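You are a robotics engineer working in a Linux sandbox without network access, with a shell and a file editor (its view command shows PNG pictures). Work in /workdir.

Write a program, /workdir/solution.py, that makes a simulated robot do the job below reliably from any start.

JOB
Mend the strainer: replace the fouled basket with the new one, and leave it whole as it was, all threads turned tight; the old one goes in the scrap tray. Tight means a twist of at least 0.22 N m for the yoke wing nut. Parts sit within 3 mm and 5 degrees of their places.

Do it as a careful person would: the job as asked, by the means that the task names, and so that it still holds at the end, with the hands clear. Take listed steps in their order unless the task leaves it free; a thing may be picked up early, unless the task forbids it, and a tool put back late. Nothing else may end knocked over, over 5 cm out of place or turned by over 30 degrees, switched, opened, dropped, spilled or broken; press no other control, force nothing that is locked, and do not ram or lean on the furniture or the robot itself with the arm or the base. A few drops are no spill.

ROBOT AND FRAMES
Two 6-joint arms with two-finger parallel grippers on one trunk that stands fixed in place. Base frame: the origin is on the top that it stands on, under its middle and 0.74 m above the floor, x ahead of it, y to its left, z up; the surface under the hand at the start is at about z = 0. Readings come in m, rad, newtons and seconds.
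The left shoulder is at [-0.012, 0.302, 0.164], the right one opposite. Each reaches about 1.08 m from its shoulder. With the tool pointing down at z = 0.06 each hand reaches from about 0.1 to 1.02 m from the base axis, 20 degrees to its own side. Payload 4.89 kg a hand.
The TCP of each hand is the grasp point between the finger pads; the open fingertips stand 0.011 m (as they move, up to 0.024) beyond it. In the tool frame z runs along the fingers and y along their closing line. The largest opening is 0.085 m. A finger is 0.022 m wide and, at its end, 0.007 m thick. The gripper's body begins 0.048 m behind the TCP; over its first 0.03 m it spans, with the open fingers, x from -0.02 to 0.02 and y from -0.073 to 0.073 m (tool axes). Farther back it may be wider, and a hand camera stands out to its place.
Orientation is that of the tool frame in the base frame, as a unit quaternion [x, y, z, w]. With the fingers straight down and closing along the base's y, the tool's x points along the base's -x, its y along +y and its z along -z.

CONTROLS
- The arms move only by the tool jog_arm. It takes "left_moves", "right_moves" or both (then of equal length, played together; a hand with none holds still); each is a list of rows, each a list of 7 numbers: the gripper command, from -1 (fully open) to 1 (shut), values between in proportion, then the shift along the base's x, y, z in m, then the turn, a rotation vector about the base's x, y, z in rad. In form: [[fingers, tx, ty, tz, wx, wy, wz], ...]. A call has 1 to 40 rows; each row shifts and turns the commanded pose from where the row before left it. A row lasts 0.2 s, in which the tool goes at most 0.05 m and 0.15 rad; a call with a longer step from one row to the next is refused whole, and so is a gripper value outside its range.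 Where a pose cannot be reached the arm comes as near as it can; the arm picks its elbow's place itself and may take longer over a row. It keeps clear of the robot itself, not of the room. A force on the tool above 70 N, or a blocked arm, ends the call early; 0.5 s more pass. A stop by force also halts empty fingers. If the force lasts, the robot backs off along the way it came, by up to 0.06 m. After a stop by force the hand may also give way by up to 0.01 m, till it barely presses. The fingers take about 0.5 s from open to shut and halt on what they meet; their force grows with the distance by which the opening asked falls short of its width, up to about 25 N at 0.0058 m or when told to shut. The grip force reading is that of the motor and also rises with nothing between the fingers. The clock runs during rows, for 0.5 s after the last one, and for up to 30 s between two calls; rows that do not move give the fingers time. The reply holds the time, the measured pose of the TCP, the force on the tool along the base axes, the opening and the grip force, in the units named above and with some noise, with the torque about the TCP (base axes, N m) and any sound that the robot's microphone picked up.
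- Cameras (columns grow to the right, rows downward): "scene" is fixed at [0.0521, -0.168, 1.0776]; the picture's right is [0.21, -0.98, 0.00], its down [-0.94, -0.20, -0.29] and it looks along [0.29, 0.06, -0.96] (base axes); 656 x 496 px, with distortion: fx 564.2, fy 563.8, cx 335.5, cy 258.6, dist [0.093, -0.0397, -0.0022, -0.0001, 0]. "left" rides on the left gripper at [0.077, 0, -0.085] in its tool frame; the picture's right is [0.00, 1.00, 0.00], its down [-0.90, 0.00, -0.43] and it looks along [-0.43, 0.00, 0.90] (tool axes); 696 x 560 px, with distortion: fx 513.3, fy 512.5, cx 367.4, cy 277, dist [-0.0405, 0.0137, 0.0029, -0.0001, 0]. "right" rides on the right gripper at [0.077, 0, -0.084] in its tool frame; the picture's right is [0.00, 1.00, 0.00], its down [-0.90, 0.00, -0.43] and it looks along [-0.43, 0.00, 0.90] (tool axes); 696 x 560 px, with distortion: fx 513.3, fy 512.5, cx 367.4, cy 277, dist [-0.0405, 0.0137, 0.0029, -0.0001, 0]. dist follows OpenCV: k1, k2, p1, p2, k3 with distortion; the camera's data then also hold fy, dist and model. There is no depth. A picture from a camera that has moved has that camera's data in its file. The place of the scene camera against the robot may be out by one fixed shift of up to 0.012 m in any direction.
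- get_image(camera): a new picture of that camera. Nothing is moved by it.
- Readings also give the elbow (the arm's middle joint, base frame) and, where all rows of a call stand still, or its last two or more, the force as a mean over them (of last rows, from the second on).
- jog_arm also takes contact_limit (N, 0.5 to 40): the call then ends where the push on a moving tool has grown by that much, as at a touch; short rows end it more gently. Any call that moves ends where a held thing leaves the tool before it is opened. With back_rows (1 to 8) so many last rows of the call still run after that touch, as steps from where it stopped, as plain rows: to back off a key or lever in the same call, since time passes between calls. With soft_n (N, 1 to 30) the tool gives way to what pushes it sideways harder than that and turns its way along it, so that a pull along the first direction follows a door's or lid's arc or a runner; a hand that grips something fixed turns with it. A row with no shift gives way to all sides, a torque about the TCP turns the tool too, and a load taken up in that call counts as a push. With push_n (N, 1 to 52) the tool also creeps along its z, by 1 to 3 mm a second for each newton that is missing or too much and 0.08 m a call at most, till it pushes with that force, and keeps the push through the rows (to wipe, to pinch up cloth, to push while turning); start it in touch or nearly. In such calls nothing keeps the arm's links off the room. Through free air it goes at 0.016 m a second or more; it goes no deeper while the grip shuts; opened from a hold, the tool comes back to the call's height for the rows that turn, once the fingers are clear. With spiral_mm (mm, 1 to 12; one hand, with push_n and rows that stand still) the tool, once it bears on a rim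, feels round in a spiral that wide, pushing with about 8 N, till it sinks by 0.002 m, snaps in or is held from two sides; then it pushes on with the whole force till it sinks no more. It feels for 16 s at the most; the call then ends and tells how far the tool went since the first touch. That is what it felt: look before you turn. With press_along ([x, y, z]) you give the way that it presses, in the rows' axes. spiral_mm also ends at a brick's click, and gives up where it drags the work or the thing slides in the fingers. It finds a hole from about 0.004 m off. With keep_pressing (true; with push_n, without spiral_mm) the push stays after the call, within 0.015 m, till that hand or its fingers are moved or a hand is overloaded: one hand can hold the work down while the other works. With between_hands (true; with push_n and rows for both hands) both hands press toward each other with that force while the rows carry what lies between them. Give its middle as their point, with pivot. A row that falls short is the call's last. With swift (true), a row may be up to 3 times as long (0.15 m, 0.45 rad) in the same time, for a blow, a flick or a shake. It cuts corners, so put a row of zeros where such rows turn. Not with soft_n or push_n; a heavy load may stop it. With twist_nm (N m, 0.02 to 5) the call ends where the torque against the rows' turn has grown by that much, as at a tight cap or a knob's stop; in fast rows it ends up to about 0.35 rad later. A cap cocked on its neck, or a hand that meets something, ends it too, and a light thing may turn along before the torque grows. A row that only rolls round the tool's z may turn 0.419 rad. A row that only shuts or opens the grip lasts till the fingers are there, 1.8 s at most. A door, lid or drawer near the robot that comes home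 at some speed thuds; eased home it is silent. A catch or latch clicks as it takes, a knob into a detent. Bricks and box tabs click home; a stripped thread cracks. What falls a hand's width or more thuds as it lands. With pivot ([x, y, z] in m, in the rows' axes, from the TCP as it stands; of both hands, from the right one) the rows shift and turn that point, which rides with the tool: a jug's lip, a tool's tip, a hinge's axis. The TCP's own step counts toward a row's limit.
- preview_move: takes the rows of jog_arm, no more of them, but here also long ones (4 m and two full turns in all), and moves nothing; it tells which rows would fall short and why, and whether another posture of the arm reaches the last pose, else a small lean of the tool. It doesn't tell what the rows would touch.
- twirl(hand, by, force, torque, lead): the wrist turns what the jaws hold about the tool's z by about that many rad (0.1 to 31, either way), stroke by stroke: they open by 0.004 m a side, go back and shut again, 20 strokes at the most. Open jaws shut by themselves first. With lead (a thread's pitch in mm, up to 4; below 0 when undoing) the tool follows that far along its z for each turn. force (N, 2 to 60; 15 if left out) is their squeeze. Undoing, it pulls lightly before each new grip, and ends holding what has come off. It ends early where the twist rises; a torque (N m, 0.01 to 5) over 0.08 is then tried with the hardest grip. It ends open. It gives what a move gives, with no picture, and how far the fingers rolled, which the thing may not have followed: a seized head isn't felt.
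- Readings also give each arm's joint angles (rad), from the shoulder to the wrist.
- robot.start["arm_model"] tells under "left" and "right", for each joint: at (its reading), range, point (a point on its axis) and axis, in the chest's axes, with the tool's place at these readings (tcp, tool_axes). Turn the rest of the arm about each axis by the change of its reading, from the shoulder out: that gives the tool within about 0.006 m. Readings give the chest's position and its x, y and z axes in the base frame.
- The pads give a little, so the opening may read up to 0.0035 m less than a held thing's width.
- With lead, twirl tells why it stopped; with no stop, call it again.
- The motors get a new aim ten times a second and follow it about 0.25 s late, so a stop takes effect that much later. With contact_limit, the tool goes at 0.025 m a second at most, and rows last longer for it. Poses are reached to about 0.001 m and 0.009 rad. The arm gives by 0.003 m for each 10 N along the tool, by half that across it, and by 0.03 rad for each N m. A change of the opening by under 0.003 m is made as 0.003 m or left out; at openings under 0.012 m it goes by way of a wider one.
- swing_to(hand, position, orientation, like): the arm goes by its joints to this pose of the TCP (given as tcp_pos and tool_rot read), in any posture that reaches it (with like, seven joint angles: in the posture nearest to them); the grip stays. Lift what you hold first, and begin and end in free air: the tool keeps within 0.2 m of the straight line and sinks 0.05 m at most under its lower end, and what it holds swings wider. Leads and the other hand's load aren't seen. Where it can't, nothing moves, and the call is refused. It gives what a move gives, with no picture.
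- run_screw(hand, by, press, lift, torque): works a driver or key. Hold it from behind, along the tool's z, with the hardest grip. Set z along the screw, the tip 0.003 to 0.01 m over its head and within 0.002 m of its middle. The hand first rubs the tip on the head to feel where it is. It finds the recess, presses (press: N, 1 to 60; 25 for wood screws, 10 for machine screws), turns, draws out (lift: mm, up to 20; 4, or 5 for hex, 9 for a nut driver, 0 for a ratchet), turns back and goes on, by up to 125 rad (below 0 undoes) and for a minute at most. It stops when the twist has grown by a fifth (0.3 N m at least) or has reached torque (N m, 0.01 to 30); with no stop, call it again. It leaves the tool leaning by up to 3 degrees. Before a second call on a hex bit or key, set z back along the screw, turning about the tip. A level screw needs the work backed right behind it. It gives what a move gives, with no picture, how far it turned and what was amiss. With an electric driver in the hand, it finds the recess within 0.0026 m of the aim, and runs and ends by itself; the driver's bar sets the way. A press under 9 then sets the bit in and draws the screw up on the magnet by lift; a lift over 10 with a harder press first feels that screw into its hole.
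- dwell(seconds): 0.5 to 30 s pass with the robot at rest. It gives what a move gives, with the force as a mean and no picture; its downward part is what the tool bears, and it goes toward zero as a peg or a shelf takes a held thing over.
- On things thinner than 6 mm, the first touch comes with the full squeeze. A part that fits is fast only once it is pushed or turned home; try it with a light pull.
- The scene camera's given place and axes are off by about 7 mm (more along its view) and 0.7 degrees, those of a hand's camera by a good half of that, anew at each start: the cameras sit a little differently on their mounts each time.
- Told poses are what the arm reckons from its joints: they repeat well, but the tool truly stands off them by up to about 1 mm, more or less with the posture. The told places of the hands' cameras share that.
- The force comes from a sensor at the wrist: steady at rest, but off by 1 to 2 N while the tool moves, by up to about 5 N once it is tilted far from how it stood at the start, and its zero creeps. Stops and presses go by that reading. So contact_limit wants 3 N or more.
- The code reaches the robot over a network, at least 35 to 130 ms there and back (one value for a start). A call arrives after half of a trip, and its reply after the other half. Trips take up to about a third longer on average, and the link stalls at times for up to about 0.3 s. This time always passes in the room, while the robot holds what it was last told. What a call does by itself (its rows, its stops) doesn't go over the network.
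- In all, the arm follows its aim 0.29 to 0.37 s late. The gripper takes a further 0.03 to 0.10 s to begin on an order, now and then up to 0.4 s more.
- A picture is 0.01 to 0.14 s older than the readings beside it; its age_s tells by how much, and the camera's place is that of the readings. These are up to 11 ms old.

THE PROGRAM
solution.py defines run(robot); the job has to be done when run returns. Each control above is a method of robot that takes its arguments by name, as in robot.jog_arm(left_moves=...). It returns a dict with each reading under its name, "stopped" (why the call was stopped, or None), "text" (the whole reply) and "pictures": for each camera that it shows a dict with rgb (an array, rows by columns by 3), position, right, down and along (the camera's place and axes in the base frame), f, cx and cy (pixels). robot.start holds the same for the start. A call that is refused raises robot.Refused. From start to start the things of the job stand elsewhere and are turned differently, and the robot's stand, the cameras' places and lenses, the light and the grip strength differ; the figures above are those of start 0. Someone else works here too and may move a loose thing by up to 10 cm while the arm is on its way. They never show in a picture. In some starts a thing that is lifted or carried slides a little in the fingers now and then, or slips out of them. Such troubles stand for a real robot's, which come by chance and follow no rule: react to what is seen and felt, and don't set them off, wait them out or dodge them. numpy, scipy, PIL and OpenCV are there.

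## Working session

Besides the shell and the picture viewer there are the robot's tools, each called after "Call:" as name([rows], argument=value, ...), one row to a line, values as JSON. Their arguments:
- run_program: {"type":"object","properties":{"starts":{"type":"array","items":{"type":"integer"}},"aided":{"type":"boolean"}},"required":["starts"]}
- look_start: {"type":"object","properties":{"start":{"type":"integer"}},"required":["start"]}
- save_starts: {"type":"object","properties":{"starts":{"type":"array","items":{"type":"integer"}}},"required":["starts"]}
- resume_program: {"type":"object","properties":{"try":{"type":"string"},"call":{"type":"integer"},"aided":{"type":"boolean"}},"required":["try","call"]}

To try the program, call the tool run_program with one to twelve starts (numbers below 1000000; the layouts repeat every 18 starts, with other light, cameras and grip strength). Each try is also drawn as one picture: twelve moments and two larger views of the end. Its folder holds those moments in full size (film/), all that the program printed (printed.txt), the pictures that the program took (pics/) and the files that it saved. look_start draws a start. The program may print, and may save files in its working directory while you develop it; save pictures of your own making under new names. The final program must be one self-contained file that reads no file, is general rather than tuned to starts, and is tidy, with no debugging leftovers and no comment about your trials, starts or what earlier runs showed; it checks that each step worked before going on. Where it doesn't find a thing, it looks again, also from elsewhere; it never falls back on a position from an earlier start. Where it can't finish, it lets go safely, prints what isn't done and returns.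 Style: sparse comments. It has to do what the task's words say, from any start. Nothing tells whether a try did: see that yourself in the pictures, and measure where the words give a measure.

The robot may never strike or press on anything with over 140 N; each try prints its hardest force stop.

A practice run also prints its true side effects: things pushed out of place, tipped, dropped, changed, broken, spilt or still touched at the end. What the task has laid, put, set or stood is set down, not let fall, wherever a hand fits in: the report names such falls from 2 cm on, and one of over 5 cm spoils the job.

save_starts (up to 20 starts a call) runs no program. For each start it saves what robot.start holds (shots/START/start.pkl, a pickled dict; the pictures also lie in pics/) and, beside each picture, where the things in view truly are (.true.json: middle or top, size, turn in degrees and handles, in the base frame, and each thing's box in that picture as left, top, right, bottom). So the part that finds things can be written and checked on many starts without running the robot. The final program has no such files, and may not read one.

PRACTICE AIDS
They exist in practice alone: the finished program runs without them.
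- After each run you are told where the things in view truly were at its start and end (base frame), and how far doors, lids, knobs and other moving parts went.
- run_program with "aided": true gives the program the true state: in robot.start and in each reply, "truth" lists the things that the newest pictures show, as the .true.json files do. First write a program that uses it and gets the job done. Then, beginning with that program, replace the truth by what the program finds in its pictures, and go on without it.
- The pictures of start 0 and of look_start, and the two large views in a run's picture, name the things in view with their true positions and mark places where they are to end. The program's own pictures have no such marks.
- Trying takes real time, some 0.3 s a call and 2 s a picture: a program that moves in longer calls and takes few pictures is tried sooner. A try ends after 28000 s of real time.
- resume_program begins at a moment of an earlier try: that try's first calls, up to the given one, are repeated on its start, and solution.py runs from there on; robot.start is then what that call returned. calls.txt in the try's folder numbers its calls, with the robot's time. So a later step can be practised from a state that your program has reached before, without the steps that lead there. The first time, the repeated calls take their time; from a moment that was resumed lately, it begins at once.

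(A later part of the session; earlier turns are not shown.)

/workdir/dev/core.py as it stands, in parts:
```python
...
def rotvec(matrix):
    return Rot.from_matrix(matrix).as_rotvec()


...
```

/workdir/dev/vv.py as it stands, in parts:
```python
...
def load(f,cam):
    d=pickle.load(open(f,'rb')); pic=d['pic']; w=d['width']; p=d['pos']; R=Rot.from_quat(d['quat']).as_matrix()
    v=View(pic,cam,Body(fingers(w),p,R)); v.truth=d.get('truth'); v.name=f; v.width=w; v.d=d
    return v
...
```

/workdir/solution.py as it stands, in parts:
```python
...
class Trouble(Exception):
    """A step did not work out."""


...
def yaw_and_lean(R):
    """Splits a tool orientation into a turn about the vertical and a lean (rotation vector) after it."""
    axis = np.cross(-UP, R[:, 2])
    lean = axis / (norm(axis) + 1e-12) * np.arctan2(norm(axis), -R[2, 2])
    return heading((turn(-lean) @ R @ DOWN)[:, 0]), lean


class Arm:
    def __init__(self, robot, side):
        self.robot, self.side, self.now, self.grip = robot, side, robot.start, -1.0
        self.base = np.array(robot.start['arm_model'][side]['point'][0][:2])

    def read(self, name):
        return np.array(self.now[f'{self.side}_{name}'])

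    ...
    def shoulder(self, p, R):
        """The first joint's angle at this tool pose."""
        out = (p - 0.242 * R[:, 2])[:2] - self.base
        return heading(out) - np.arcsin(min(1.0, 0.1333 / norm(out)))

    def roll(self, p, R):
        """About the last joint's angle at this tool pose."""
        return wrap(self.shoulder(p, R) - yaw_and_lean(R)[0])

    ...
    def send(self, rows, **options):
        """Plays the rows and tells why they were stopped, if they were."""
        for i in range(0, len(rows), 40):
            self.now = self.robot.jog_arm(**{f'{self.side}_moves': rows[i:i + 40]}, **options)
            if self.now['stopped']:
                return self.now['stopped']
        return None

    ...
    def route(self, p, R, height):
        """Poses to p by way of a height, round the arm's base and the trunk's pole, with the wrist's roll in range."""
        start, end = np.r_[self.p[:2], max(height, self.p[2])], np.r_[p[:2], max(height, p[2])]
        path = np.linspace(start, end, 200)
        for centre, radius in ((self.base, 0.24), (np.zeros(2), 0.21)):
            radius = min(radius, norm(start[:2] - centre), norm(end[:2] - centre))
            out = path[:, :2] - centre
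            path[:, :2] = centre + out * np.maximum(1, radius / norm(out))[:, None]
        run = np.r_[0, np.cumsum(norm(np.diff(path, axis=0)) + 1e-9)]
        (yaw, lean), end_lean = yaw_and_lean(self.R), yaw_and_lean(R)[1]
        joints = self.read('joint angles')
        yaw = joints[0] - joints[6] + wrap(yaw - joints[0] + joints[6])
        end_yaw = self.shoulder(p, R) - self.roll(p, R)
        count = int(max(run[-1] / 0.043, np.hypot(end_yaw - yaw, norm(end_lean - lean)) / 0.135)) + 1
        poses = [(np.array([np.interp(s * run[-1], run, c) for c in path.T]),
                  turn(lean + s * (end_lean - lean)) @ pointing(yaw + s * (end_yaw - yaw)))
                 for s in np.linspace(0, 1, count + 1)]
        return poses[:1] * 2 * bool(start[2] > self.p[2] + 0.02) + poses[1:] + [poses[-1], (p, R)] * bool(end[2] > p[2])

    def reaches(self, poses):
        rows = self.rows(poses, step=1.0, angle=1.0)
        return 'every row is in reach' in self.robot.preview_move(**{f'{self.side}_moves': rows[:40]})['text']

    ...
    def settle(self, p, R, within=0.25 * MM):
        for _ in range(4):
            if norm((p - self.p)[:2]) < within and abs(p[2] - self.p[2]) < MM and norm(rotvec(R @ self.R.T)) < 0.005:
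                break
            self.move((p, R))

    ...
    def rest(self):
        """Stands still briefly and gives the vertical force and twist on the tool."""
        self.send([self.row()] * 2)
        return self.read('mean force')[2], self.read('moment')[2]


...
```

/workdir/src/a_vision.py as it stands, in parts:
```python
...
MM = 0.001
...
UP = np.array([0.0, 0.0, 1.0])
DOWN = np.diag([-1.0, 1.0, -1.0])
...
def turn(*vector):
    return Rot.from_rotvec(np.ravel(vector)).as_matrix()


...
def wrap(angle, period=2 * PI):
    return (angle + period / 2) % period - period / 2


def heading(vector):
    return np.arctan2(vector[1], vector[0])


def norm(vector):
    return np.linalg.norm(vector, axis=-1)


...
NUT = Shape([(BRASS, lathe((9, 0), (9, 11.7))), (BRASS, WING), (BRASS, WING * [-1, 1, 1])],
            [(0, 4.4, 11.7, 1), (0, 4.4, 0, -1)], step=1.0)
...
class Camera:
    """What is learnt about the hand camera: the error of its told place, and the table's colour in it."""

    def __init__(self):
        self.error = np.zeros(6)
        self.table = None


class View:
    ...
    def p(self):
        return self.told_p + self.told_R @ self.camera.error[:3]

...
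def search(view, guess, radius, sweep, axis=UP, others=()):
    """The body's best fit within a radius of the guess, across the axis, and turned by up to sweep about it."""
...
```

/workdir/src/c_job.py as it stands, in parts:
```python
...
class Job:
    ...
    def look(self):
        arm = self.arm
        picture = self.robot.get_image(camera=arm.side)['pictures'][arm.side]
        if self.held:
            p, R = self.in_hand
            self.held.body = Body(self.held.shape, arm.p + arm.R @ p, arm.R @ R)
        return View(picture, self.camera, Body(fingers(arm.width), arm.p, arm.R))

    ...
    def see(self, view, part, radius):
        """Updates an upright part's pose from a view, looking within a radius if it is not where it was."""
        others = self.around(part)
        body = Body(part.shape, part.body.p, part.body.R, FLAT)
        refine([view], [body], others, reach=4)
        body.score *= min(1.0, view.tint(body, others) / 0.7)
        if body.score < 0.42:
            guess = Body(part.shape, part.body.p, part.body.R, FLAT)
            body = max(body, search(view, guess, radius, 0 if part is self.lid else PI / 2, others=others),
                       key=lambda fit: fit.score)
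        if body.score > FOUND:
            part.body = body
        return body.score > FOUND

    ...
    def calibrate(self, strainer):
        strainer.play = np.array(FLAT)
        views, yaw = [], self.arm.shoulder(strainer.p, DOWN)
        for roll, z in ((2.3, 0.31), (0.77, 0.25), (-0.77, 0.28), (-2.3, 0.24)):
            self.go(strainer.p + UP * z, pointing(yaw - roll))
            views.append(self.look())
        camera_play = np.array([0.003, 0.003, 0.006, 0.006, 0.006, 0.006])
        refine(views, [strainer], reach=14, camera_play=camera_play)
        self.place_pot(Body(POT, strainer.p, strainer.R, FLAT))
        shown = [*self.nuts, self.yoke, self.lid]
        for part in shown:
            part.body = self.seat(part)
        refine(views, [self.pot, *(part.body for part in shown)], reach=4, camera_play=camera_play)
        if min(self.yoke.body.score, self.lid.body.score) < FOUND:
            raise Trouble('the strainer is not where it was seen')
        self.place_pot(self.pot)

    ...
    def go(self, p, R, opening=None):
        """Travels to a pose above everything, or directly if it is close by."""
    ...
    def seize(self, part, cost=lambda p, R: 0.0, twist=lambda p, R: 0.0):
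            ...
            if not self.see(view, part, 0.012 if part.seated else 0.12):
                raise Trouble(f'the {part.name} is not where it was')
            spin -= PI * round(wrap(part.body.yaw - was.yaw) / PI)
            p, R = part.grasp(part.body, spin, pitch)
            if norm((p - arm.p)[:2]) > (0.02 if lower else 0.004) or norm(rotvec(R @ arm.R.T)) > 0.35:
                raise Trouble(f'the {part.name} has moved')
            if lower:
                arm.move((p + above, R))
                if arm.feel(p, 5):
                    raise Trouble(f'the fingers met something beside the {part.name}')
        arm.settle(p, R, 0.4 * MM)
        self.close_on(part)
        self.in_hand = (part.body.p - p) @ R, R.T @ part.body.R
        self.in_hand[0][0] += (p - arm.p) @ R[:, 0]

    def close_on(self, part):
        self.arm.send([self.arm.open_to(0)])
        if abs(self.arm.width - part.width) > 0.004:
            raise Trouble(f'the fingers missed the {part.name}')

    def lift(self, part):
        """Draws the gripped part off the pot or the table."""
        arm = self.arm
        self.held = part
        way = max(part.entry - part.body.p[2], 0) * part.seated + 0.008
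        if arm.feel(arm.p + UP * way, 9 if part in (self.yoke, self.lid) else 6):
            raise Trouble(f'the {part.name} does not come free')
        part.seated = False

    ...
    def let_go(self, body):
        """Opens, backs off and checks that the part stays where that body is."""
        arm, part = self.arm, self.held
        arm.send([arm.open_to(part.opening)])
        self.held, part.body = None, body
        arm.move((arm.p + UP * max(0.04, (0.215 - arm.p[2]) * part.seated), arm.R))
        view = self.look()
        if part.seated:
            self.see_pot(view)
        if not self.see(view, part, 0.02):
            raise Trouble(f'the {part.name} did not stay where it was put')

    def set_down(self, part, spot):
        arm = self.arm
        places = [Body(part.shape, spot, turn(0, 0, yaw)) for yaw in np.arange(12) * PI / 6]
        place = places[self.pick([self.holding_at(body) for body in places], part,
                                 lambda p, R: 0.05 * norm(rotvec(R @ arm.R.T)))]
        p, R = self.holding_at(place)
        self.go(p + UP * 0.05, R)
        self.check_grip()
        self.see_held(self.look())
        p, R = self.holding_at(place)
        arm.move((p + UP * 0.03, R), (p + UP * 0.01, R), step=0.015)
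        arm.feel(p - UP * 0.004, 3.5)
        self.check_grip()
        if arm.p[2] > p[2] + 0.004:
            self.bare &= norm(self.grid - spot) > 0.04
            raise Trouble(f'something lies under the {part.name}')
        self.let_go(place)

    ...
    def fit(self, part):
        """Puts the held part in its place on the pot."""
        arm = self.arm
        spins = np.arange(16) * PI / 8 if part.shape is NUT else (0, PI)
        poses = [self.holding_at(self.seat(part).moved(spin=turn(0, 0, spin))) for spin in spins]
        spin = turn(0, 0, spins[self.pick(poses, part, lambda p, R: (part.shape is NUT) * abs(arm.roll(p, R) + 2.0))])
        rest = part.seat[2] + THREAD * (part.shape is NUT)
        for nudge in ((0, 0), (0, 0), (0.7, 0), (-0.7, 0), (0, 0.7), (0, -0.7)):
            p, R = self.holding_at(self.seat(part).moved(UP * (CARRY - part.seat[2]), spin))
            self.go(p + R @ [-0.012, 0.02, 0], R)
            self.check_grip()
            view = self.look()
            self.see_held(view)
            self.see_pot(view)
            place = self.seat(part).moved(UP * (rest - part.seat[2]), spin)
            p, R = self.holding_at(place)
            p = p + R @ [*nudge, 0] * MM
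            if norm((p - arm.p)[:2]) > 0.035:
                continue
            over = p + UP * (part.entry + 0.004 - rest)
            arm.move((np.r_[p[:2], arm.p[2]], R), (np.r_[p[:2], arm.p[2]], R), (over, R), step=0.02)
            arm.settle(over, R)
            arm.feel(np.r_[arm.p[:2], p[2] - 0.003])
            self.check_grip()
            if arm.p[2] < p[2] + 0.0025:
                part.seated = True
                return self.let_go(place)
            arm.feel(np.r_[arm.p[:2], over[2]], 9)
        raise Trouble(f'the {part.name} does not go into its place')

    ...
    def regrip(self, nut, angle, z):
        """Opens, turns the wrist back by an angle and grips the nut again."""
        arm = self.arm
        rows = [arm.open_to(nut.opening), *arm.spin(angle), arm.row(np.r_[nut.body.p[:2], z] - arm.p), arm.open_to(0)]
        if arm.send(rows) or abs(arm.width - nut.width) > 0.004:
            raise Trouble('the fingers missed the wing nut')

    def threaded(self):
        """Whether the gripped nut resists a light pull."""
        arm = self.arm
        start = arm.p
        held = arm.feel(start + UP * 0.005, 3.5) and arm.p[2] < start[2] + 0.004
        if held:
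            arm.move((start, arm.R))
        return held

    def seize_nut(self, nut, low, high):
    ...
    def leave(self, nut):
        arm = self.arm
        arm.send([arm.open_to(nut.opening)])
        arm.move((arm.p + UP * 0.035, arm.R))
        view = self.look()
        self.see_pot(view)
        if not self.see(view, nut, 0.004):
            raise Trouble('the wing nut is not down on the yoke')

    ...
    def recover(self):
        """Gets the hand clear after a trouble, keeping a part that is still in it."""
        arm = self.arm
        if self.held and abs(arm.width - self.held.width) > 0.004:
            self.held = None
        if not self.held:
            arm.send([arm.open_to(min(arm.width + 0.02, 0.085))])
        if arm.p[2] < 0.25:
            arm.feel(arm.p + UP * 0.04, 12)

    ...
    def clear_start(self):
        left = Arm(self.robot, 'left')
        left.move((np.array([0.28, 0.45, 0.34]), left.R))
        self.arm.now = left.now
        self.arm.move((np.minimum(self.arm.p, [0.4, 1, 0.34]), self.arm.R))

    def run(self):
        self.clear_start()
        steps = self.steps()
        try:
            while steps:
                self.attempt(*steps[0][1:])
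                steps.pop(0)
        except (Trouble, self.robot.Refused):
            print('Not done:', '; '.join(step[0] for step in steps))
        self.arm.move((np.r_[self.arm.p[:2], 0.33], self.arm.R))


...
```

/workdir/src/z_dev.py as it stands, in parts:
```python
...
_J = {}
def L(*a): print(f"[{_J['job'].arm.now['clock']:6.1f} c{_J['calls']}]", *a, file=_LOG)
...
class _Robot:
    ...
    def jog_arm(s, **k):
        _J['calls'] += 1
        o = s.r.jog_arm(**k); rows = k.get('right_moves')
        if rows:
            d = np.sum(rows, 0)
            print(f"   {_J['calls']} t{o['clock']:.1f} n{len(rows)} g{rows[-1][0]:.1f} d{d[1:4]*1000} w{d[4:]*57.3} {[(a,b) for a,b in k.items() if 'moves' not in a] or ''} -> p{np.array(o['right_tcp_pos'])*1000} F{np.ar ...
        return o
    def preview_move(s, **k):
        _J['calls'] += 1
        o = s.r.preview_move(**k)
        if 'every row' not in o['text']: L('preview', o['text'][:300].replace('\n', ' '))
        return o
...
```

```bash
cd /workdir && cat src/z_dev.py src/zz_extra.py build.py; cat dev/vv.py dev/pk.py
```

```text
# ================================================================ DEV
import pickle, functools, time, traceback
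np.set_printoptions(precision=1, suppress=True, linewidth=200)
_LOG = open('log.txt', 'w', buffering=1)
_J = {}
def L(*a): print(f"[{_J['job'].arm.now['clock']:6.1f} c{_J['calls']}]", *a, file=_LOG)
def _b(b): return f"{b.p*1000} y{np.degrees(b.yaw):.1f} t{np.degrees(b.tilt):.1f} s{b.score:.2f}/{b.seen:.0f}"
def _truth(name, b):
    key = {'wing nut': 'yoke wing nut', 'yoke': 'clamp yoke', 'lid': 'strainer lid', 'pot': 'strainer pot'}.get(name, name)
    T = [t for t in _J.get('truth') or [] if 'centre' in t and (t['name'] == key or (key == 'fouled basket' and 'basket' in t['name'] and 'new' not in t['name']))]
    if not T: return ''
    t = min(T, key=lambda t: norm(b.middle - t['centre']))
    return f" | err {(b.middle - t['centre'])*1000} a{np.degrees(wrap(b.yaw-np.radians(t['yaw']),PI)):.0f} tilt{t.get('tilt')}"
class _Robot:
    def __init__(s, r): s.r = r; s.start = r.start; s.Refused = r.Refused
    def jog_arm(s, **k):
        _J['calls'] += 1
        o = s.r.jog_arm(**k); rows = k.get('right_moves')
        if rows:
            d = np.sum(rows, 0)
            print(f"   {_J['calls']} t{o['clock']:.1f} n{len(rows)} g{rows[-1][0]:.1f} d{d[1:4]*1000} w{d[4:]*57.3} {[(a,b) for a,b in k.items() if 'moves' not in a] or ''} -> p{np.array(o['right_tcp_pos'])*1000} F{np.array(o.get('right_mean force',o['right_contact_force']))} M{o['right_moment'][2]:.2f} w{o['right_width']*1000:.1f} j6 {o['right_joint angles'][6]:.2f}", o['stopped'] or '', [x[:160] for x in o['text'].split('\n') if x and not x.startswith(('left','right','chest','clock'))] or '', file=_LOG)
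        return o
    def preview_move(s, **k):
        _J['calls'] += 1
        o = s.r.preview_move(**k)
        if 'every row' not in o['text']: L('preview', o['text'][:300].replace('\n', ' '))
        return o
    def get_image(s, **k):
        _J['calls'] += 1
        o = s.r.get_image(**k); _J['truth'] = o.get('truth'); _J['pic'] = o['pictures'][k['camera']]
        return o
def _wrap(name, after=None):
    f = getattr(Job, name)
    @functools.wraps(f)
    def g(self, *a, **k):
        if not after: L('>>', name, *[getattr(x, 'name', '') for x in a if isinstance(x, Part)])
        try: r = f(self, *a, **k)
        except Trouble as e:
            L('!!', name, e); raise
        if after: after(self, r, *a)
        return r
    setattr(Job, name, g)
def _looked(job, v):
    _J['n'] += 1; a = job.arm
    pickle.dump(dict(pic=_J['pic'], pos=a.p, quat=a.read('tool_rot'), width=a.width, truth=_J['truth'], error=job.camera.error, table=job.camera.table), open(f"v{_J['n']:03d}.pkl", 'wb'))
    L('look', _J['n'])
_wrap('look', _looked)
_wrap('see_pot', lambda j, r, v: L('  pot', _b(j.pot), _truth('pot', j.pot), 'studs', [(f"{(s.p-j.pot.world([x*MM,0,0]))[:2]*1000}", round(float(s.score), 2)) for s, x in zip(j.studs, (58, -58))]))
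_wrap('see', lambda j, r, v, part, *a: L('  see', part.name, r, _b(part.body), _truth(part.name, part.body)))
_wrap('see_held', lambda j, r, v: L('  held', _b(j.held.body), 'rel', j.in_hand[0]*1000, np.degrees(rotvec(j.in_hand[1] @ DOWN)), _truth(j.held.name, j.held.body)))
_wrap('calibrate', lambda j, r, s: L('  camera', j.camera.error*1000, *['\n      ' + _b(p.body) + _truth(p.name, p.body) for p in j.parts if p.body]))
_wrap('free_spot', lambda j, r, p: L('  spot', r*1000))
for _n in 'survey find seize lift set_down fit unscrew screw_down tighten leave let_go recover'.split(): _wrap(_n)
_attempt = Job.attempt
def _att(self, action, *parts):
    _J['step'] += 1
    L('== step', _J['step'], action.__name__, *[p.name for p in parts])
    if _J['step'] < FIRST: return
    if _J['step'] > LAST: raise Trouble('dev stop')
    d = dict(self.__dict__); d.pop('robot'); d.pop('arm')
    def enc(o):
        if isinstance(o, Body): return ('B', [k for k, v in globals().items() if v is o.shape and k.isupper()][0], o.p, o.R, o.play)
        return o
    pickle.dump(dict(calls=_J['calls'], grip=self.arm.grip, pot=enc(self.pot), tray=enc(self.tray), bare=self.bare, error=self.camera.error, table=self.camera.table, parts=[(enc(p.body), p.seated) for p in self.parts]), open(f"state{_J['step']:02d}.pk", 'wb'))
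    return _attempt(self, action, *parts)
Job.attempt = _att
def run(robot):
    _J.update(calls=0, n=0, step=0)
    job = _J['job'] = Job(_Robot(robot))
    try:
        if STATE:
            import base64, zlib
            s = pickle.loads(zlib.decompress(base64.b64decode(STATE)))
            dec = lambda o: o and Body(globals()[o[1]], *o[2:])
            job.pot = dec(s['pot']); job.tray = dec(s['tray']); job.bare = s['bare']; job.camera.error = s['error']; job.camera.table = s['table']; job.arm.grip = s['grip']; _J['calls'] = s['calls']
            job.place_pot(job.pot)
            for p, (b, seated) in zip(job.parts, s['parts']): p.body, p.seated = dec(b), seated
            Job.clear_start = lambda self: None
        job.run()
    except Exception:
        traceback.print_exc(file=_LOG); raise
    L('end cpu', round(time.process_time()))
def _exp(job, nut):
    a = job.arm
    p, R = nut.grasp(nut.body, 0)
    R = pointing(a.shoulder(p, R) - 2.13); R = pointing(nut.body.yaw + PI * round((yaw_and_lean(R)[0] - nut.body.yaw) / PI))
    job.go(p + UP * 0.03, R, 0.056); a.move((p, R), step=0.01)
    def see(tag):
        v = job.look(); b = Body(NUT, nut.body.p, nut.body.R, FLAT); refine([v], [b], job.around(nut), reach=6)
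        y=v.hand.shape; w=a.width/2/MM; tip=fingertip(a.width)/MM-1.5
        pads=[Body(Shape([(None,box((-11,11),(w,w+7),(tip-36,tip))*[1,s,1])],step=1), a.p, a.R, (0,.002,.002,0,0,0)) for s in (1,-1)]
        v.hand=Body(y,[0,0,5.]); refine([v], pads, reach=5)
        f = a.rest()
        print(tag, 'tcp', a.p*1000, 'nut', b.p[:2]*1000, round(b.score,2), 'rel', ((b.p-a.p)@a.R)[:2]*1000, 'pads', *[((q.p-a.p)@a.R)[1:]*1000 for q in pads], 'cam', (v.told_p-a.p)@a.R*1000, 'F', a.read('mean force'))
    for i in range(4):
        see('open'); a.send(a.spin(PI/2 if i<3 else -1.5*PI)+[a.row()])
    for i in range(2):
        a.send([a.open_to(0)]); see('shut'); a.send([a.open_to(0.056)]); see('open'); a.send(a.spin(PI*(1-2*i))+[a.row()])
    a.send([a.open_to(0)]); see('shut')
    for i in range(2):
        a.send(a.spin(PI/2, PITCH/4)); see('turned')
    a.send([a.open_to(0.056)]); see('open')
    raise SystemExit
Job.remove = _exp
_run = run
def run(robot):
    try: _run(robot)
    except SystemExit: pass
import sys, base64, zlib, pickle
# build.py final | build.py dev [LAST] [statefile]
src = ''.join(open(f'/workdir/src/{n}.py').read() for n in ('a_vision', 'b_arm', 'c_job'))
if sys.argv[1] == 'dev':
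    last = int(sys.argv[2]) if len(sys.argv) > 2 else 99
    first, state = 0, ''
    if len(sys.argv) > 3:
        raw = open(sys.argv[3], 'rb').read(); first = int(sys.argv[3][-5:-3]); state = base64.b64encode(zlib.compress(raw)).decode()
        print('resume at call', pickle.loads(raw)['calls'])
    src += open('/workdir/src/z_dev.py').read() + f'\nFIRST, LAST, STATE = {first}, {last}, {state!r}\n'
    import os
    if os.path.exists('/workdir/src/zz_extra.py'): src += open('/workdir/src/zz_extra.py').read()
open('/workdir/solution.py', 'w').write(src)
compile(src, 'solution.py', 'exec')
import sys, pickle, json, glob, time
sys.path.insert(0,'/workdir/src')
from a_vision import *
from PIL import Image, ImageDraw
np.set_printoptions(precision=4,suppress=True,linewidth=200)
MP=np.r_[.003,.003,.006,[.006]*3]
def load(f,cam):
    d=pickle.load(open(f,'rb')); pic=d['pic']; w=d['width']; p=d['pos']; R=Rot.from_quat(d['quat']).as_matrix()
    v=View(pic,cam,Body(fingers(w),p,R)); v.truth=d.get('truth'); v.name=f; v.width=w; v.d=d
    return v
def draw(v,bodies,sc=1,crop=None,text=None):
    im=cv2.resize(v.rgb,None,fx=sc,fy=sc,interpolation=cv2.INTER_CUBIC); allp=[]
    for b in bodies:
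        e=v.edges(b,[v.hand,*bodies]); _,px,n,l=(x[v.inside(e[1])] for x in e)
        if len(px)<1: continue
        o,s=v.match(px,n,1.0); allp.append(px)
        for p,q in zip(px,s):
            x,y=np.round((p+0.5)*sc-0.5).astype(int); k=2 if sc>2 else 1
            im[y:y+k,x:x+k]=(0,255,0) if q>0.3 else (255,0,255)
    im=Image.fromarray(im)
    if crop is not None:
        if len(crop)==2:
            c=np.vstack(allp) if allp else v.size[None]/2; crop=(*((c.min(0)+c.max(0))/2),*crop)
        x,y,w,h=crop
        im=im.crop((int((x-w/2)*sc),int((y-h/2)*sc),int((x-w/2)*sc)+int(w*sc),int((y-h/2)*sc)+int(h*sc)))
    if text: ImageDraw.Draw(im).text((3,3),text,fill=(255,255,0))
    return im
def mont(ims,cols,out='/workdir/pics/a.png'):
    w=max(i.width for i in ims); h=max(i.height for i in ims)
    m=Image.new('RGB',(w*min(cols,len(ims)),h*((len(ims)+cols-1)//cols)))
    for k,i in enumerate(ims): m.paste(i,((k%cols)*w,(k//cols)*h))
    m.save(out)
def truths(vs):
    T={}
    for v in vs:
        for t in v.truth:
            if 'centre' in t: T[t['name']]=t
    return T
def loadr(f):
    cam=Camera(); v=load(f,cam); cam.error=v.d['error'].copy(); cam.table=v.d['table']; return v
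import sys,pickle
from PIL import Image, ImageDraw
out=sys.argv[1]; cols=int(sys.argv[2]); sc=float(sys.argv[3]); fs=sys.argv[4:]
ims=[Image.fromarray(pickle.load(open(f,'rb'))['pic']['rgb']) for f in fs]
w=int(max(i.width for i in ims)*sc); h=int(max(i.height for i in ims)*sc)
m=Image.new('RGB',(w*min(cols,len(ims)),h*((len(ims)+cols-1)//cols)))
for k,i in enumerate(ims):
    i=i.resize((int(i.width*sc),int(i.height*sc)),Image.LANCZOS); ImageDraw.Draw(i).text((3,3),fs[k].split('/')[-1],fill=(0,255,0))
    m.paste(i,((k%cols)*w,(k//cols)*h))
m.save(out)
```

Call:
resume_program(try="014_start34", call=15, aided=true)

```text
start 34: the program ran to its end; ended at 78 s after 40 calls; force stops 0; side effects: none; picture: runs/016_start34/film.png
truly, at the start (base frame, m): strainer pot middle [0.291, -0.108, 0.094], turned -97.0 degrees; new basket middle [0.366, -0.333, 0.061], turned 144.0 degrees; strainer lid middle [0.291, -0.108, 0.139], turned -97.0 degrees; clamp yoke middle [0.291, -0.108, 0.165], turned -97.0 degrees; yoke wing nut middle [0.298, -0.05, 0.183], turned -97.0 degrees; yoke wing nut middle [0.285, -0.165, 0.183], turned -97.0 degrees; scrap tray top [0.276, 0.133, 0.004], turned -87.0 degrees; leaflet middle [0.587, -0.08, 0.133], turned -102.0 degrees; scrap tray middle [0.276, 0.133, 0.015], turned -87.0 degrees
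truly, at the end (base frame, m): strainer pot middle [0.291, -0.108, 0.094], turned -97.0 degrees; new basket middle [0.366, -0.333, 0.061], turned 144.0 degrees; strainer lid middle [0.291, -0.108, 0.139], turned -97.0 degrees; clamp yoke middle [0.291, -0.108, 0.165], turned -97.0 degrees; yoke wing nut middle [0.298, -0.05, 0.183], turned -97.0 degrees; yoke wing nut middle [0.285, -0.165, 0.183], turned 83.0 degrees; scrap tray top [0.276, 0.133, 0.004], turned -87.0 degrees; leaflet middle [0.587, -0.08, 0.133], turned -102.0 degrees; scrap tray middle [0.276, 0.133, 0.015], turned -87.0 degrees
open tcp [ 285.3 -164.4  198. ] nut [ 285.4 -165. ] 0.62 rel [-0.5 -0. ] pads [0.9 0.2] [0.5 0.1] cam [ 77.3   0.6 -84.7] F [-0.  -0.4  0.4]
open tcp [ 285.1 -164.3  197.8] nut [ 285.6 -164.6] 0.53 rel [-0.5 -0.4] pads [ 0.6 -1. ] [ 1.1 -1.1] cam [ 76.    0.5 -84.6] F [ 0.1 -0.4  0.3]
open tcp [ 285.7 -165.   197.6] nut [ 285.5 -164.7] 0.62 rel [-0.3  0.1] pads [-0.9 -0.8] [-0.4 -0.8] cam [ 76.3  -1.  -84.6] F [-0.   0.3  0.4]
open tcp [ 285.7 -165.   197.3] nut [ 285.3 -164.9] 0.53 rel [-0.5 -0.3] pads [-0.3  0.1] [-0.6  0. ] cam [ 77.4  -0.6 -84.5] F [0.  0.2 0.7]
shut tcp [ 284.8 -165.   197.4] nut [ 285.7 -164.7] 0.54 rel [0.5 0.9] pads [0.3 0.7] [-0.2  0.7] cam [ 77.5   0.7 -84.7] F [-3.4 -0.1  1.6]
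open tcp [ 285.5 -164.4  197.3] nut [ 285.4 -165. ] 0.62 rel [-0.7 -0.3] pads [ 1.  -0.1] [ 0.7 -0.4] cam [ 77.    0.8 -84.7] F [-0.   0.1 -0. ]
shut tcp [ 285.  -164.6  197.4] nut [ 285.6 -164.7] 0.5 rel [ 0.1 -0.7] pads [ 0.2 -0.7] [ 0.1 -0.7] cam [ 76.5  -0.7 -84.6] F [0.2 0.3 0.7]
open tcp [ 285.  -164.6  197.4] nut [ 285.5 -164.8] 0.62 rel [ 0.2 -0.6] pads [-0.7 -0.8] [-0.5 -0.9] cam [ 76.5  -0.7 -84.6] F [0.3 0.2 0.2]
shut tcp [ 284.9 -164.5  197.4] nut [ 285.5 -165.1] 0.53 rel [-0.5  0.5] pads [-0.   0.1] [ 1.1 -0.1] cam [ 77.3   0.3 -84.9] F [-2.3  0.   0.7]
turned tcp [ 284.  -165.1  197.7] nut [ 286.  -164.7] 0.26 rel [-2.   0.6] pads [-0.1 -0.9] [-0.2 -0.9] cam [ 76.2   0.7 -84.5] F [-4.8 -2.1  1. ]
turned tcp [ 284.9 -165.6  198.1] nut [ 285.5 -164.2] 0.5 rel [-1.6 -0.7] pads [ 0.3 -0.5] [ 0.1 -0.6] cam [ 76.5  -0.5 -84.7] F [-2.8 -4.9  1.4]
open tcp [ 284.8 -165.6  198.1] nut [ 285.5 -164.2] 0.61 rel [-1.6 -0.7] pads [-0.8 -0.6] [-0.6 -0.7] cam [ 76.6  -0.8 -84.5] F [ 0.1 -0.3  0.1]
```

```bash
cd /workdir && rm src/zz_extra.py && cat > dev/t7.py <<'E'
from vv import *
np.set_printoptions(precision=2)
for run in sys.argv[1:]:
    D=[pickle.load(open(f,'rb')) for f in sorted(glob.glob(f'/workdir/runs/{run}/v*.pkl'))]
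    A=[];b=[];rr=[]
    for d in D:
        R=Rot.from_quat(d['quat']).as_matrix(); A.append(np.c_[R,np.eye(3)]); b.append(np.array(d['pic']['position'])-d['pos'])
        C=np.column_stack([d['pic'][a] for a in('right','down','along')]); rr.append(R.T@C)
    x=np.linalg.lstsq(np.vstack(A),np.concatenate(b),rcond=1e-3)[0]
    print(run,x*1000)
    for d,a,y,r in zip(D,A,b,rr): print(d['pos']*1000,(y-a@x)*1000,rotvec(r@rr[0].T)*1000, d['pic'].get('age_s'))
E
cd dev && python3 t7.py 014_start34 016_start34; ls ../runs
```

```text
014_start34 [ 76.82  -0.04 -84.94   0.68   0.38  -0.26]
[ 313.4 -299.6  342. ] [0.07 0.16 0.27] [-0.  0. -0.] 0.117
[313.4  49.7 340.4] [-0.2  -0.01 -0.31] [-0.31 -1.39  0.39] 0.132
[ 332.8 -520.4  340.6] [ 0.08 -0.05 -0.23] [-2.31 -0.59  0.79] 0.137
[ 289.2 -107.1  310. ] [ 0.05 -0.21  0.12] [-0.45  0.17  0.21] 0.117
[ 289.5 -107.   249.8] [-0.08 -0.19  0.15] [-1.78 -0.47  0.47] 0.132
[ 289.3 -107.3  279.8] [-0.04  0.09 -0.02] [ 0.14 -0.94 -0.07] 0.113
[ 289.9 -107.   240.4] [ 0.17  0.12 -0.21] [-1.2  -1.92 -0.57] 0.118
[ 286.4 -164.9  232.5] [-0.06 -0.13  0.11] [-1.56  1.56 -0.45] 0.108
[ 286.1 -164.8  197.5] [0.13 0.2  0.18] [-1.23 -0.85 -0.73] 0.135
[414.6  29.8  76.2] [ 0.15 -0.14 -0.02] [-2.66 -0.88  0.58] 0.123
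[415.4  30.2  76.4] [-0.28  0.11 -0.17] [-0.49 -2.84  0.55] 0.132
[415.2  30.2  76.1] [ 0.08  0.03 -0.01] [-2.55 -1.37  0.29] 0.13
[415.6  30.4  76.4] [-0.06 -0.    0.13] [-1.22 -1.26 -0.9 ] 0.125
016_start34 [ 76.84  -0.05 -75.02   0.69   0.36   9.64]
[ 285.3 -164.4  197.9] [-0.04  0.01  0.12] [-0.  0. -0.] 0.112
[ 285.1 -164.3  197.9] [ 0.21  0.13 -0.14] [-1.41 -1.78 -0.33] 0.122
[ 285.7 -165.   197.6] [0.03 0.2  0.01] [ 1.05 -0.43 -0.51] 0.111
[ 285.7 -165.   197.3] [-0.13  0.03 -0.15] [ 0.28 -2.57  0.88] 0.111
[ 284.8 -165.   197.4] [0.13 0.23 0.05] [ 0.01  0.09 -1.52] 0.113
[ 285.5 -164.5  197.3] [ 0.09 -0.19  0.09] [ 2.1  -1.5  -1.63] 0.137
[ 285.  -164.6  197.4] [-0.03 -0.13 -0.06] [ 0.9  -3.11 -0.71] 0.118
[ 285.  -164.6  197.4] [-0.03 -0.13 -0.06] [ 0.6  -3.   -0.72] 0.119
[ 284.9 -164.5  197.4] [-0.34  0.02  0.22] [-0.43 -1.55 -2.13] 0.133
[ 284.  -165.1  197.7] [ 0.05  0.09 -0.13] [ 0.75 -3.11 -1.42] 0.133
[ 284.9 -165.6  198.1] [-0.07 -0.08  0.07] [ 2.36 -1.13 -1.47] 0.133
[ 284.8 -165.6  198. ] [ 0.13 -0.19 -0.03] [ 1.06 -2.87 -1.62] 0.11
002_start0
003_start0
004_start0
005_start0
006_start0
007_start0
008_start0
009_start0
010_start0
011_start10
011_start2
011_start3
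012_start19
012_start22
012_start23
012_start24
012_start25
012_start26
012_start27
013_start29
013_start30
013_start31
013_start32
013_start33
013_start34
013_start35
014_start34
015_start34
016_start34
```

```bash
cd /workdir && grep -m3 -i "commanded" runs/014_start34/log.txt | cut -c1-700; grep -i -h "commanded" runs/0*/printed.txt | head -3 | cut -c1-600; sed -n 1,45p runs/014_start34/log.txt | cut -c1-200
```

```text
   53 t135.2 n2 g1.0 d[0. 0. 5.] w[0. 0. 0.] [('contact_limit', 3.5)] -> p[ 285.3 -166.6  205.6] F[-0.5 -9.2 -1.1] M0.00 w18.1 j6 -1.00 stopped in row 2 (right hand): the force on the tool changed by as much as was asked; the commanded pose now lies on the row's line, as far along as the tool got ["stopped in row 2 (right hand): the force on the tool changed by as much as was asked; the commanded pose now lies on the row's line, as far along as the tool go"]
   57 t144.1 n2 g1.0 d[0. 0. 5.] w[0. 0. 0.] [('contact_limit', 3.5)] -> p[ 285.5 -165.   206.9] F[-0.3 -2.   0.3] M-0.01 w18.1 j6 -0.99 stopped in row 2 (right hand): the force on the tool changed by as much as was asked; the commanded pose now lies on the row's line, as far along as the tool got ["stopped in row 2 (right hand): the force on the tool changed by as much as was asked; the commanded pose now lies on the row's line, as far along as the tool go"]
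  STOP t 156.2 p [0.4196, -0.3997, 0.0313] e [-0.4  0.3 11.3] [ 0.006  0.002 -0.006] F [-0.3, -0.2, 0.3] M [0.04, -0.09, 0.0] w 0.0422 j6 -0.323 stopped in row 5 (right hand): the force on the tool changed by as much as was asked; the commanded pose now lies on the row's line, as far along as the tool got ["stopped in row 5 (right hand): the force on the tool changed by as much as was asked; the commanded pose now lies on the row's line, as far along as the tool got"]
touch t 156.2 p [0.4196, -0.3997, 0.0313] e [0. 0. 0.] [0. 0. 0.] F [-0.3, -0.2, 0.3] M [0.04, -0.09, 0.0] w 0.0422 j6 -0.323 stopped in row 5 (right hand): the force on the tool changed by as much as was asked; the commanded pose now lies on the row's line, as far along as the tool got ["stopped in row 5 (right hand): the force on the tool changed by as much as was asked; the commanded pose now lies on the row's line, as far along as the tool got"]
  STOP t 227.7 p [0.4208, -0.1439, 0.2412] e [ 0.2 -0.3  2.3] [-0.006 -0.004  0.005] F [0.1, 0.0, -0.5] M [0.0, 0.02, -0.02] w 0.0 j6 -2.876 stopped in row 3 (right hand): the held thing left the tool; the commanded pose is now the measured one ['stopped in row 3 (right hand): the held thing left the tool; the commanded pose is now the measured one']
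   2 t4.0 n4 g-1.0 d[-86.    0.  -85.1] w[0. 0. 0.]  -> p[ 399.5 -281.1  339.6] F[0.1 0.  0.3] M0.00 w85.3 j6 0.02  
[   4.0 c2] == step 1 survey
[   4.0 c2] >> survey
   3 t5.7 n5 g-1.0 d[-86.2 -18.9   1.4] w[-0.  25.7 -0. ]  -> p[ 313.4 -299.6  342. ] F[-0.2 -0.8  1.2] M-0.03 w85.3 j6 -0.04  
[   5.7 c4] look 1
   5 t13.9 n10 g-1.0 d[ -0.1 349.6  -1. ] w[-0.2  0.1  0.1]  -> p[313.4  49.7 340.4] F[-0.5 -1.   0.9] M-0.05 w85.3 j6 0.64  
[  13.9 c6] look 2
   7 t18.6 n15 g-1.0 d[  19.9 -569.7    0.6] w[-0.1 -0.  -0.2]  -> p[ 332.8 -520.4  340.6] F[-0.8 -0.2  1.1] M0.01 w85.3 j6 -0.56  
[  18.6 c8] look 3
   9 t22.3 n15 g-1.0 d[-43.1 413.5 -30.6] w[-21.5 -25.9 -94.8]  -> p[ 289.2 -107.1  310. ] F[ 0.2 -0.2  0.5] M0.00 w85.3 j6 2.30  
[  22.3 c10] look 4
   11 t25.6 n13 g-1.0 d[  0.5   0.2 -60. ] w[ 0.1  0.4 87.7]  -> p[ 289.5 -107.   249.8] F[-0.1  0.   0.4] M0.00 w85.3 j6 0.77  
[  25.6 c12] look 5
   13 t28.9 n13 g-1.0 d[ 0.2  0.1 30.2] w[ 0.5 -0.  88.1]  -> p[ 289.3 -107.3  279.8] F[ 0.3  0.1 -0.5] M-0.02 w85.3 j6 -0.77  
[  28.9 c14] look 6
   15 t32.1 n13 g-1.0 d[  0.4   0.4 -39.8] w[ 0.3 -0.1 88. ]  -> p[ 289.9 -107.   240.4] F[-0.2 -0.2  0.2] M0.00 w85.3 j6 -2.31  
[  32.1 c16] look 7
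[  32.1 c16]   camera [-1.1  0.7  4.7 -5.4  6.5 -5.4] 
      [ 285.7 -165.   171. ] y-96.5 t0.0 s0.57/2500 | err [ 0.7  0.  -0.5] a0 tilt0 
      [298.9 -49.4 171. ] y-96.4 t0.0 s0.56/2434 | err [ 0.9  0.6 -0.5] a1 tilt0 
      [ 292.3 -107.2  159. ] y-96.5 t0.0 s0.66/3951 | err [ 1.3  0.8 -0.1] a1 tilt0 
      [ 292.4 -107.1  119. ] y-96.9 t0.0 s0.51/4823 | err [1.4 0.9 0. ] a0 tilt0 
      [ 363.7 -333.6    0. ] y-35.0 t0.0 s0.50/1010 | err [-2.3 -0.6 -0.7] a1 tilt0
[  32.1 c16] == step 2 remove wing nut
[  32.1 c16] >> unscrew wing nut
[  32.1 c16] >> seize wing nut
   18 t40.9 n37 g-0.3 d[ -4.2 -58.   -7.9] w[  -0.9    0.  -262.3]  -> p[ 286.4 -164.9  232.5] F[-0.4 -0.2  0. ] M0.00 w56.1 j6 2.12  
[  40.9 c19] look 8
[  40.9 c19]   pot [ 292.4 -107.2    0. ] y-96.6 t0.0 s0.61/522  | err [ 1.4  0.8 -0. ] a0 tilt0 studs [('[-0.  0.]', 0.46), ('[0. 0.]', 0.0)]
[  40.9 c19]   see wing nut True [ 285.7 -164.8  171. ] y-96.5 t0.0 s0.44/614  | err [ 0.7  0.2 -0.5] a1 tilt0
   20 t42.1 n2 g-0.3 d[-0.7  0.1 -0. ] w[-0.2 -0.2  0.1]  -> p[ 285.1 -165.2  232.5] F[ 0.4 -0.1 -0.1] M0.00 w56.1 j6 2.12  
   21 t44.5 n9 g-0.3 d[  0.6   0.4 -35. ] w[0. 0. 0.] [('contact_limit', 5)] -> p[ 286.1 -164.8  197.5] F[-0.2 -0.5  0.2] M0.00 w56.1 j6 2.12  
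[  44.5 c22] look 9
[  44.5 c22]   pot [ 292.3 -107.3    0. ] y-96.5 t0.0 s0.61/468  | err [ 1.3  0.7 -0. ] a0 tilt0 studs [('[-0. -0.]', 0.49), ('[0. 0.]', 0.0)]
[  44.5 c22]   see wing nut True [ 285.7 -164.9  171. ] y-96.5 t0.0 s0.56/781  | err [ 0.7  0.1 -0.5] a1 tilt0
   23 t45.6 n2 g-0.3 d[-0.4 -0.1 -0. ] w[ 0.   0.5 -0.3]  -> p[ 286.2 -164.8  197.5] F[-0.1 -0.1  0.6] M0.00 w56.1 j6 2.13  
   24 t46.6 n2 g-0.3 d[-0.5 -0.1 -0. ] w[ 0.2 -0.   0.2]  -> p[ 285.2 -165.1  197.5] F[-0.3 -0.3  0.1] M-0.01 w56.1 j6 2.12  
   25 t47.6 n2 g-0.3 d[ 0.5  0.2 -0. ] w[-0.3 -0.1  0.2]  -> p[ 286.1 -164.7  197.9] F[0.  0.5 0.4] M-0.01 w56.1 j6 2.12  
   26 t48.7 n2 g-0.3 d[-0.4 -0.2 -0.4] w[ 0.2 -0.  -0.3]  -> p[ 285.3 -164.9  197.6] F[ 0.2 -0.1  0.1] M0.00 w56.1 j6 2.13  
   27 t49.9 n1 g1.0 d[0. 0. 0.] w[0. 0. 0.]  -> p[ 284.9 -164.9  197.9] F[-1.5  0.   1.2] M0.00 w18.1 j6 2.13  
   28 t52.3 n8 g1.0 d[0.  0.  0.6] w[  0.   0. 180.] [('twist_nm', 1.2)] -> p[ 284.6 -165.6  198.7] F[-4.4 -1.6  0.7] M-0.04 w18.1 j6 -1.01  
   29 t56.7 n11 g1.0 d[ 1.1  0.7 -0.6] w[   0.    0. -180.]  -> p[ 284.8 -164.5  197.8] F[-7.   0.6  1.6] M0.01 w18.1 j6 2.13  
   30 t59.0 n8 g1.0 d[0.  0.  0.6] w[  0.   0. 180.] [('twist_nm', 1.2)] -> p[ 284.9 -166.   198.3] F[-5.4 -6.1  1.5] M-0.05 w18.1 j6 -1.02  
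   31 t63.3 n11 g1.0 d[0.8 1.1 0.4] w[   0.    0. -180.]  -> p[ 285.2 -162.9  199. ] F[-7.3  0.3  1.4] M-0.01 w18.1 j6 2.13  
   32 t65.6 n8 g1.0 d[0.  0.  0.6] w[  0.   0. 180.] [('twist_nm', 1.2)] -> p[ 286.9 -166.6  199.2] F[ -3.9 -12.8   2. ] M-0.02 w17.6 j6 -1.01  
```

```bash
cd /workdir && cat > src/b_arm.py <<'E'


# ---------------------------------------------------------------- moving

class Trouble(Exception):
    """A step did not work out."""


def pointing(yaw, pitch=0.0):
    return turn(0, 0, yaw) @ turn(0, pitch, 0) @ DOWN


def yaw_and_lean(R):
    """Splits a tool orientation into a turn about the vertical and a lean (rotation vector) after it."""
    axis = np.cross(-UP, R[:, 2])
    lean = axis / (norm(axis) + 1e-12) * np.arctan2(norm(axis), -R[2, 2])
    return heading((turn(-lean) @ R @ DOWN)[:, 0]), lean


class Arm:
    """One arm. p and R are its measured pose, aim_p and aim_R the commanded one."""

    def __init__(self, robot, side):
        self.robot, self.side, self.now, self.grip = robot, side, robot.start, -1.0
        self.base = np.array(robot.start['arm_model'][side]['point'][0][:2])
        self.aim_p, self.aim_R = self.p, self.R

    def read(self, name):
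        return np.array(self.now[f'{self.side}_{name}'])

    @property
    def p(self):
        return self.read('tcp_pos')

    @property
    def R(self):
        return Rot.from_quat(self.read('tool_rot')).as_matrix()

    @property
    def width(self):
        return float(self.read('width'))

    def shoulder(self, p, R):
        """The first joint's angle at this tool pose."""
        out = (p - 0.242 * R[:, 2])[:2] - self.base
        return heading(out) - np.arcsin(min(1.0, 0.1333 / norm(out)))

    def roll(self, p, R):
        """About the last joint's angle at this tool pose."""
        return wrap(self.shoulder(p, R) - yaw_and_lean(R)[0])

    def row(self, shift=(0, 0, 0), spin=(0, 0, 0)):
        return [float(x) for x in (self.grip, *shift, *spin)]

    def miss(self, pose):
        return np.hypot(norm(pose[0] - self.p), 0.1 * norm(rotvec(pose[1] @ self.R.T)))

    def send(self, rows, **options):
        """Plays the rows and tells why they were stopped, if they were."""
        for i in range(0, len(rows), 40):
            self.now = self.robot.jog_arm(**{f'{self.side}_moves': rows[i:i + 40]}, **options)
            path = [(self.aim_p, self.aim_R)]
            for step in np.repeat(rows[i:i + 40], 10, axis=0) / 10:
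                path.append((path[-1][0] + step[1:4], turn(step[4:]) @ path[-1][1]))
            self.aim_p, self.aim_R = path[-1]
            stopped = self.now['stopped']
            if stopped:
                self.aim_p, self.aim_R = min(path, key=self.miss) if "row's line" in stopped else (self.p, self.R)
                return stopped
        return None

    def rows(self, poses, step=0.045, angle=0.14):
        rows, p, R = [], self.aim_p, self.aim_R
        for next_p, next_R in poses:
            shift, spin = next_p - p, rotvec(next_R @ R.T)
            count = int(max(norm(shift) / step, norm(spin) / angle)) + 1
            rows += [self.row(shift / count, spin / count)] * count
            p, R = next_p, next_R
        return rows

    def route(self, p, R, height):
        """Poses to p by way of a height, round the arm's base and the trunk's pole, with the wrist's roll in range."""
        here = self.aim_p
        start, end = np.r_[here[:2], max(height, here[2])], np.r_[p[:2], max(height, p[2])]
        path = np.linspace(start, end, 200)
        for centre, radius in ((self.base, 0.24), (np.zeros(2), 0.21)):
            radius = min(radius, norm(start[:2] - centre), norm(end[:2] - centre))
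            out = path[:, :2] - centre
            path[:, :2] = centre + out * np.maximum(1, radius / norm(out))[:, None]
        run = np.r_[0, np.cumsum(norm(np.diff(path, axis=0)) + 1e-9)]
        (yaw, lean), end_lean = yaw_and_lean(self.aim_R), yaw_and_lean(R)[1]
        joints = self.read('joint angles')
        yaw = joints[0] - joints[6] + wrap(yaw - joints[0] + joints[6])
        end_yaw = self.shoulder(p, R) - self.roll(p, R)
        count = int(max(run[-1] / 0.043, np.hypot(end_yaw - yaw, norm(end_lean - lean)) / 0.135)) + 1
        poses = [(np.array([np.interp(s * run[-1], run, c) for c in path.T]),
                  turn(lean + s * (end_lean - lean)) @ pointing(yaw + s * (end_yaw - yaw)))
                 for s in np.linspace(0, 1, count + 1)]
        return poses[:1] * 2 * bool(start[2] > here[2] + 0.02) + poses[1:] + [poses[-1], (p, R)] * bool(end[2] > p[2])

    def reaches(self, poses):
        rows = self.rows(poses, step=1.0, angle=1.0)
        return 'every row is in reach' in self.robot.preview_move(**{f'{self.side}_moves': rows[:40]})['text']

    def move(self, *poses, step=0.045):
        """Goes through the poses in free air, and keeps the record of the commanded pose true."""
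        stopped = self.send(self.rows(poses, step) + [self.row()])
        if stopped:
            raise Trouble(stopped)
        if self.miss((self.aim_p, self.aim_R)) > 0.004:
            self.aim_p, self.aim_R = self.p, self.R
            raise Trouble('the arm fell short')
        self.aim_p = self.aim_p + (self.p - self.aim_p) * [0.15, 0.15, 0.5]
        self.aim_R = turn(rotvec(self.R @ self.aim_R.T) * [0.08, 0.08, 0.5]) @ self.aim_R

    def above(self, z):
        """The commanded pose at another height."""
        return np.r_[self.aim_p[:2], z], self.aim_R

    def feel(self, z, limit=4.0):
        """Goes straight up or down to a height, or until the tool touches something; tells whether it did."""
        return bool(self.send(self.rows([self.above(z)], step=0.004), contact_limit=limit))

    def open_to(self, width):
        self.grip = float(np.clip(1 - 2 * width / 0.085, -1, 1))
        return self.row()

    def spin(self, angle, rise=0.0, step=0.4):
        count = int(abs(angle) / step) + 1
        return [self.row((0, 0, rise / count), (0, 0, angle / count))] * count

    def rest(self):
        """Stands still briefly and gives the vertical force and twist on the tool."""
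        self.send([self.row()] * 2)
        return self.read('mean force')[2], self.read('moment')[2]
E
python3 - <<'E'
import re
def sub(f,a,b,n=1):
    s=open(f).read(); assert s.count(a)>=1,(a,); s=s.replace(a,b) if n==0 else s.replace(a,b,n); open(f,'w').write(s)
f='/workdir/src/a_vision.py'
sub(f,'''    """What is learnt about the hand camera: the error of its told place, and the table's colour in it."""

    def __init__(self):
        self.error = np.zeros(6)
''','''    """What is learnt about the hand camera: the error of its told place, and the table's colour in it.

    error rides with the camera; bias is fixed in the base frame."""

    def __init__(self):
        self.error, self.bias = np.zeros(6), np.zeros(3)
''')
sub(f,'return self.told_p + self.told_R @ self.camera.error[:3]','return self.told_p - self.camera.bias + self.told_R @ self.camera.error[:3]')
f='/workdir/src/c_job.py'
sub(f,'''        for roll, z in ((2.3, 0.31), (0.77, 0.25), (-0.77, 0.28), (-2.3, 0.24)):
            self.go(strainer.p + UP * z, pointing(yaw - roll))
            views.append(self.look())
''','''        for roll, side, z in ((2.356, 0.02, 0.31), (0.785, -0.02, 0.25), (-0.785, -0.03, 0.28), (-2.356, 0.02, 0.24)):
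            R = pointing(yaw - roll)
            self.go(strainer.p + UP * z + R[:, 1] * side, R)
            views.append(self.look())
        self.camera.bias = np.mean([view.told_p - view.hand.p for view in views], axis=0) * [1, 1, 0]
''')
sub(f,'''        if body.score < 0.42:
            body = max(body, search(view, guess, 0.02, 0.6, arm.R[:, 1]), key=lambda fit: fit.score)
''','''        for axis in (UP, arm.R[:, 1]) if part.shape is NUT else (arm.R[:, 1],):
            if body.score < 0.42:
                body = max(body, search(view, guess, 0.02, 0.6, axis), key=lambda fit: fit.score)
''')
sub(f,'''                if arm.feel(p, 5):
                    raise Trouble(f'the fingers met something beside the {part.name}')
        arm.settle(p, R, 0.4 * MM)
        self.close_on(part)
        self.in_hand = (part.body.p - p) @ R, R.T @ part.body.R
        self.in_hand[0][0] += (p - arm.p) @ R[:, 0]
''','''                if arm.feel(p[2], 5):
                    raise Trouble(f'the fingers met something beside the {part.name}')
        arm.move((p, R))
        self.in_hand = (part.body.p - arm.p) @ R * [1, 0, 1], R.T @ part.body.R
        self.close_on(part)
''')
sub(f,'arm.feel(arm.p + UP * way, 9','arm.feel(arm.p[2] + way, 9')
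sub(f,"arm.move((arm.p + UP * max(0.04, (0.215 - arm.p[2]) * part.seated), arm.R))","arm.move(arm.above(max(arm.p[2] + 0.04, 0.215 * part.seated)))")
sub(f,"arm.feel(p - UP * 0.004, 3.5)","arm.feel(p[2] - 0.004, 3.5)")
sub(f,'''            arm.settle(over, R)
            arm.feel(np.r_[arm.p[:2], p[2] - 0.003])
''','''            arm.feel(p[2] - 0.003)
''')
sub(f,"arm.feel(np.r_[arm.p[:2], over[2]], 9)","arm.feel(over[2], 9)")
sub(f,"arm.row(np.r_[nut.body.p[:2], z] - arm.p), arm.open_to(0)]","arm.row(UP * (z - arm.aim_p[2])), arm.open_to(0)]")
sub(f,'''        start = arm.p
        held = arm.feel(start + UP * 0.005, 3.5) and arm.p[2] < start[2] + 0.004
        if held:
            arm.move((start, arm.R))
        return held
''','''        start = arm.aim_p[2]
        held = arm.feel(start + 0.005, 5) and arm.p[2] < start + 0.004
        if held:
            arm.send(arm.rows([arm.above(start)]))
        return held
''')
sub(f,"start = arm.p\n                caught","start = arm.aim_p[2]\n                caught")
sub(f,"arm.move((arm.p + UP * 0.035, arm.R))","arm.move(arm.above(arm.p[2] + 0.035))")
sub(f,"arm.feel(arm.p + UP * 0.04, 12)","arm.feel(arm.p[2] + 0.04, 12)")
sub(f,"self.arm.move((np.minimum(self.arm.p, [0.4, 1, 0.34]), self.arm.R))","self.arm.move((np.minimum(self.arm.p, [0.4, 1, 0.34]), DOWN))")
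sub(f,"self.arm.move((np.r_[self.arm.p[:2], 0.33], self.arm.R))","self.arm.move(self.arm.above(0.33))")
f='/workdir/src/z_dev.py'
sub(f,"error=job.camera.error, table=job.camera.table), open(f\"v","error=job.camera.error, bias=job.camera.bias, table=job.camera.table), open(f\"v")
sub(f,"grip=self.arm.grip,","grip=self.arm.grip, aim=(self.arm.aim_p, self.arm.aim_R), bias=self.camera.bias,")
sub(f,"job.arm.grip = s['grip'];","job.arm.grip = s['grip']; job.arm.aim_p, job.arm.aim_R = s['aim']; job.camera.bias = s['bias'];")
sub(f,"calls=_J['calls'], grip","calls=_J['jog'], grip")
sub(f,"o = s.r.jog_arm(**k); rows","_J['jog'] = _J['calls']; o = s.r.jog_arm(**k); rows")
sub(f,"_J['calls'] = s['calls']","_J['calls'] = _J['jog'] = s['calls']")
sub(f,"o['stopped'] or '', [x[:160] for x in o['text'].split('\\n') if x and not x.startswith(('left','right','chest','clock'))] or ''","(o['stopped'] or '')[:90], [x[:160] for x in o['text'].split('\\n') if x and not x.startswith(('left','right','chest','clock','stopped'))] or ''")
sub(f,"L('  camera', j.camera.error*1000,","L('  camera', j.camera.error*1000, j.camera.bias*1000,")
sub('/workdir/dev/vv.py',"cam.table=v.d['table'];","cam.table=v.d['table']; cam.bias=v.d.get('bias',np.zeros(3));")
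E
python3 build.py dev && grep -n "settle\|arm.R))" src/c_job.py
```

```text
56:        return View(picture, self.camera, Body(fingers(arm.width), arm.p, arm.R))
```

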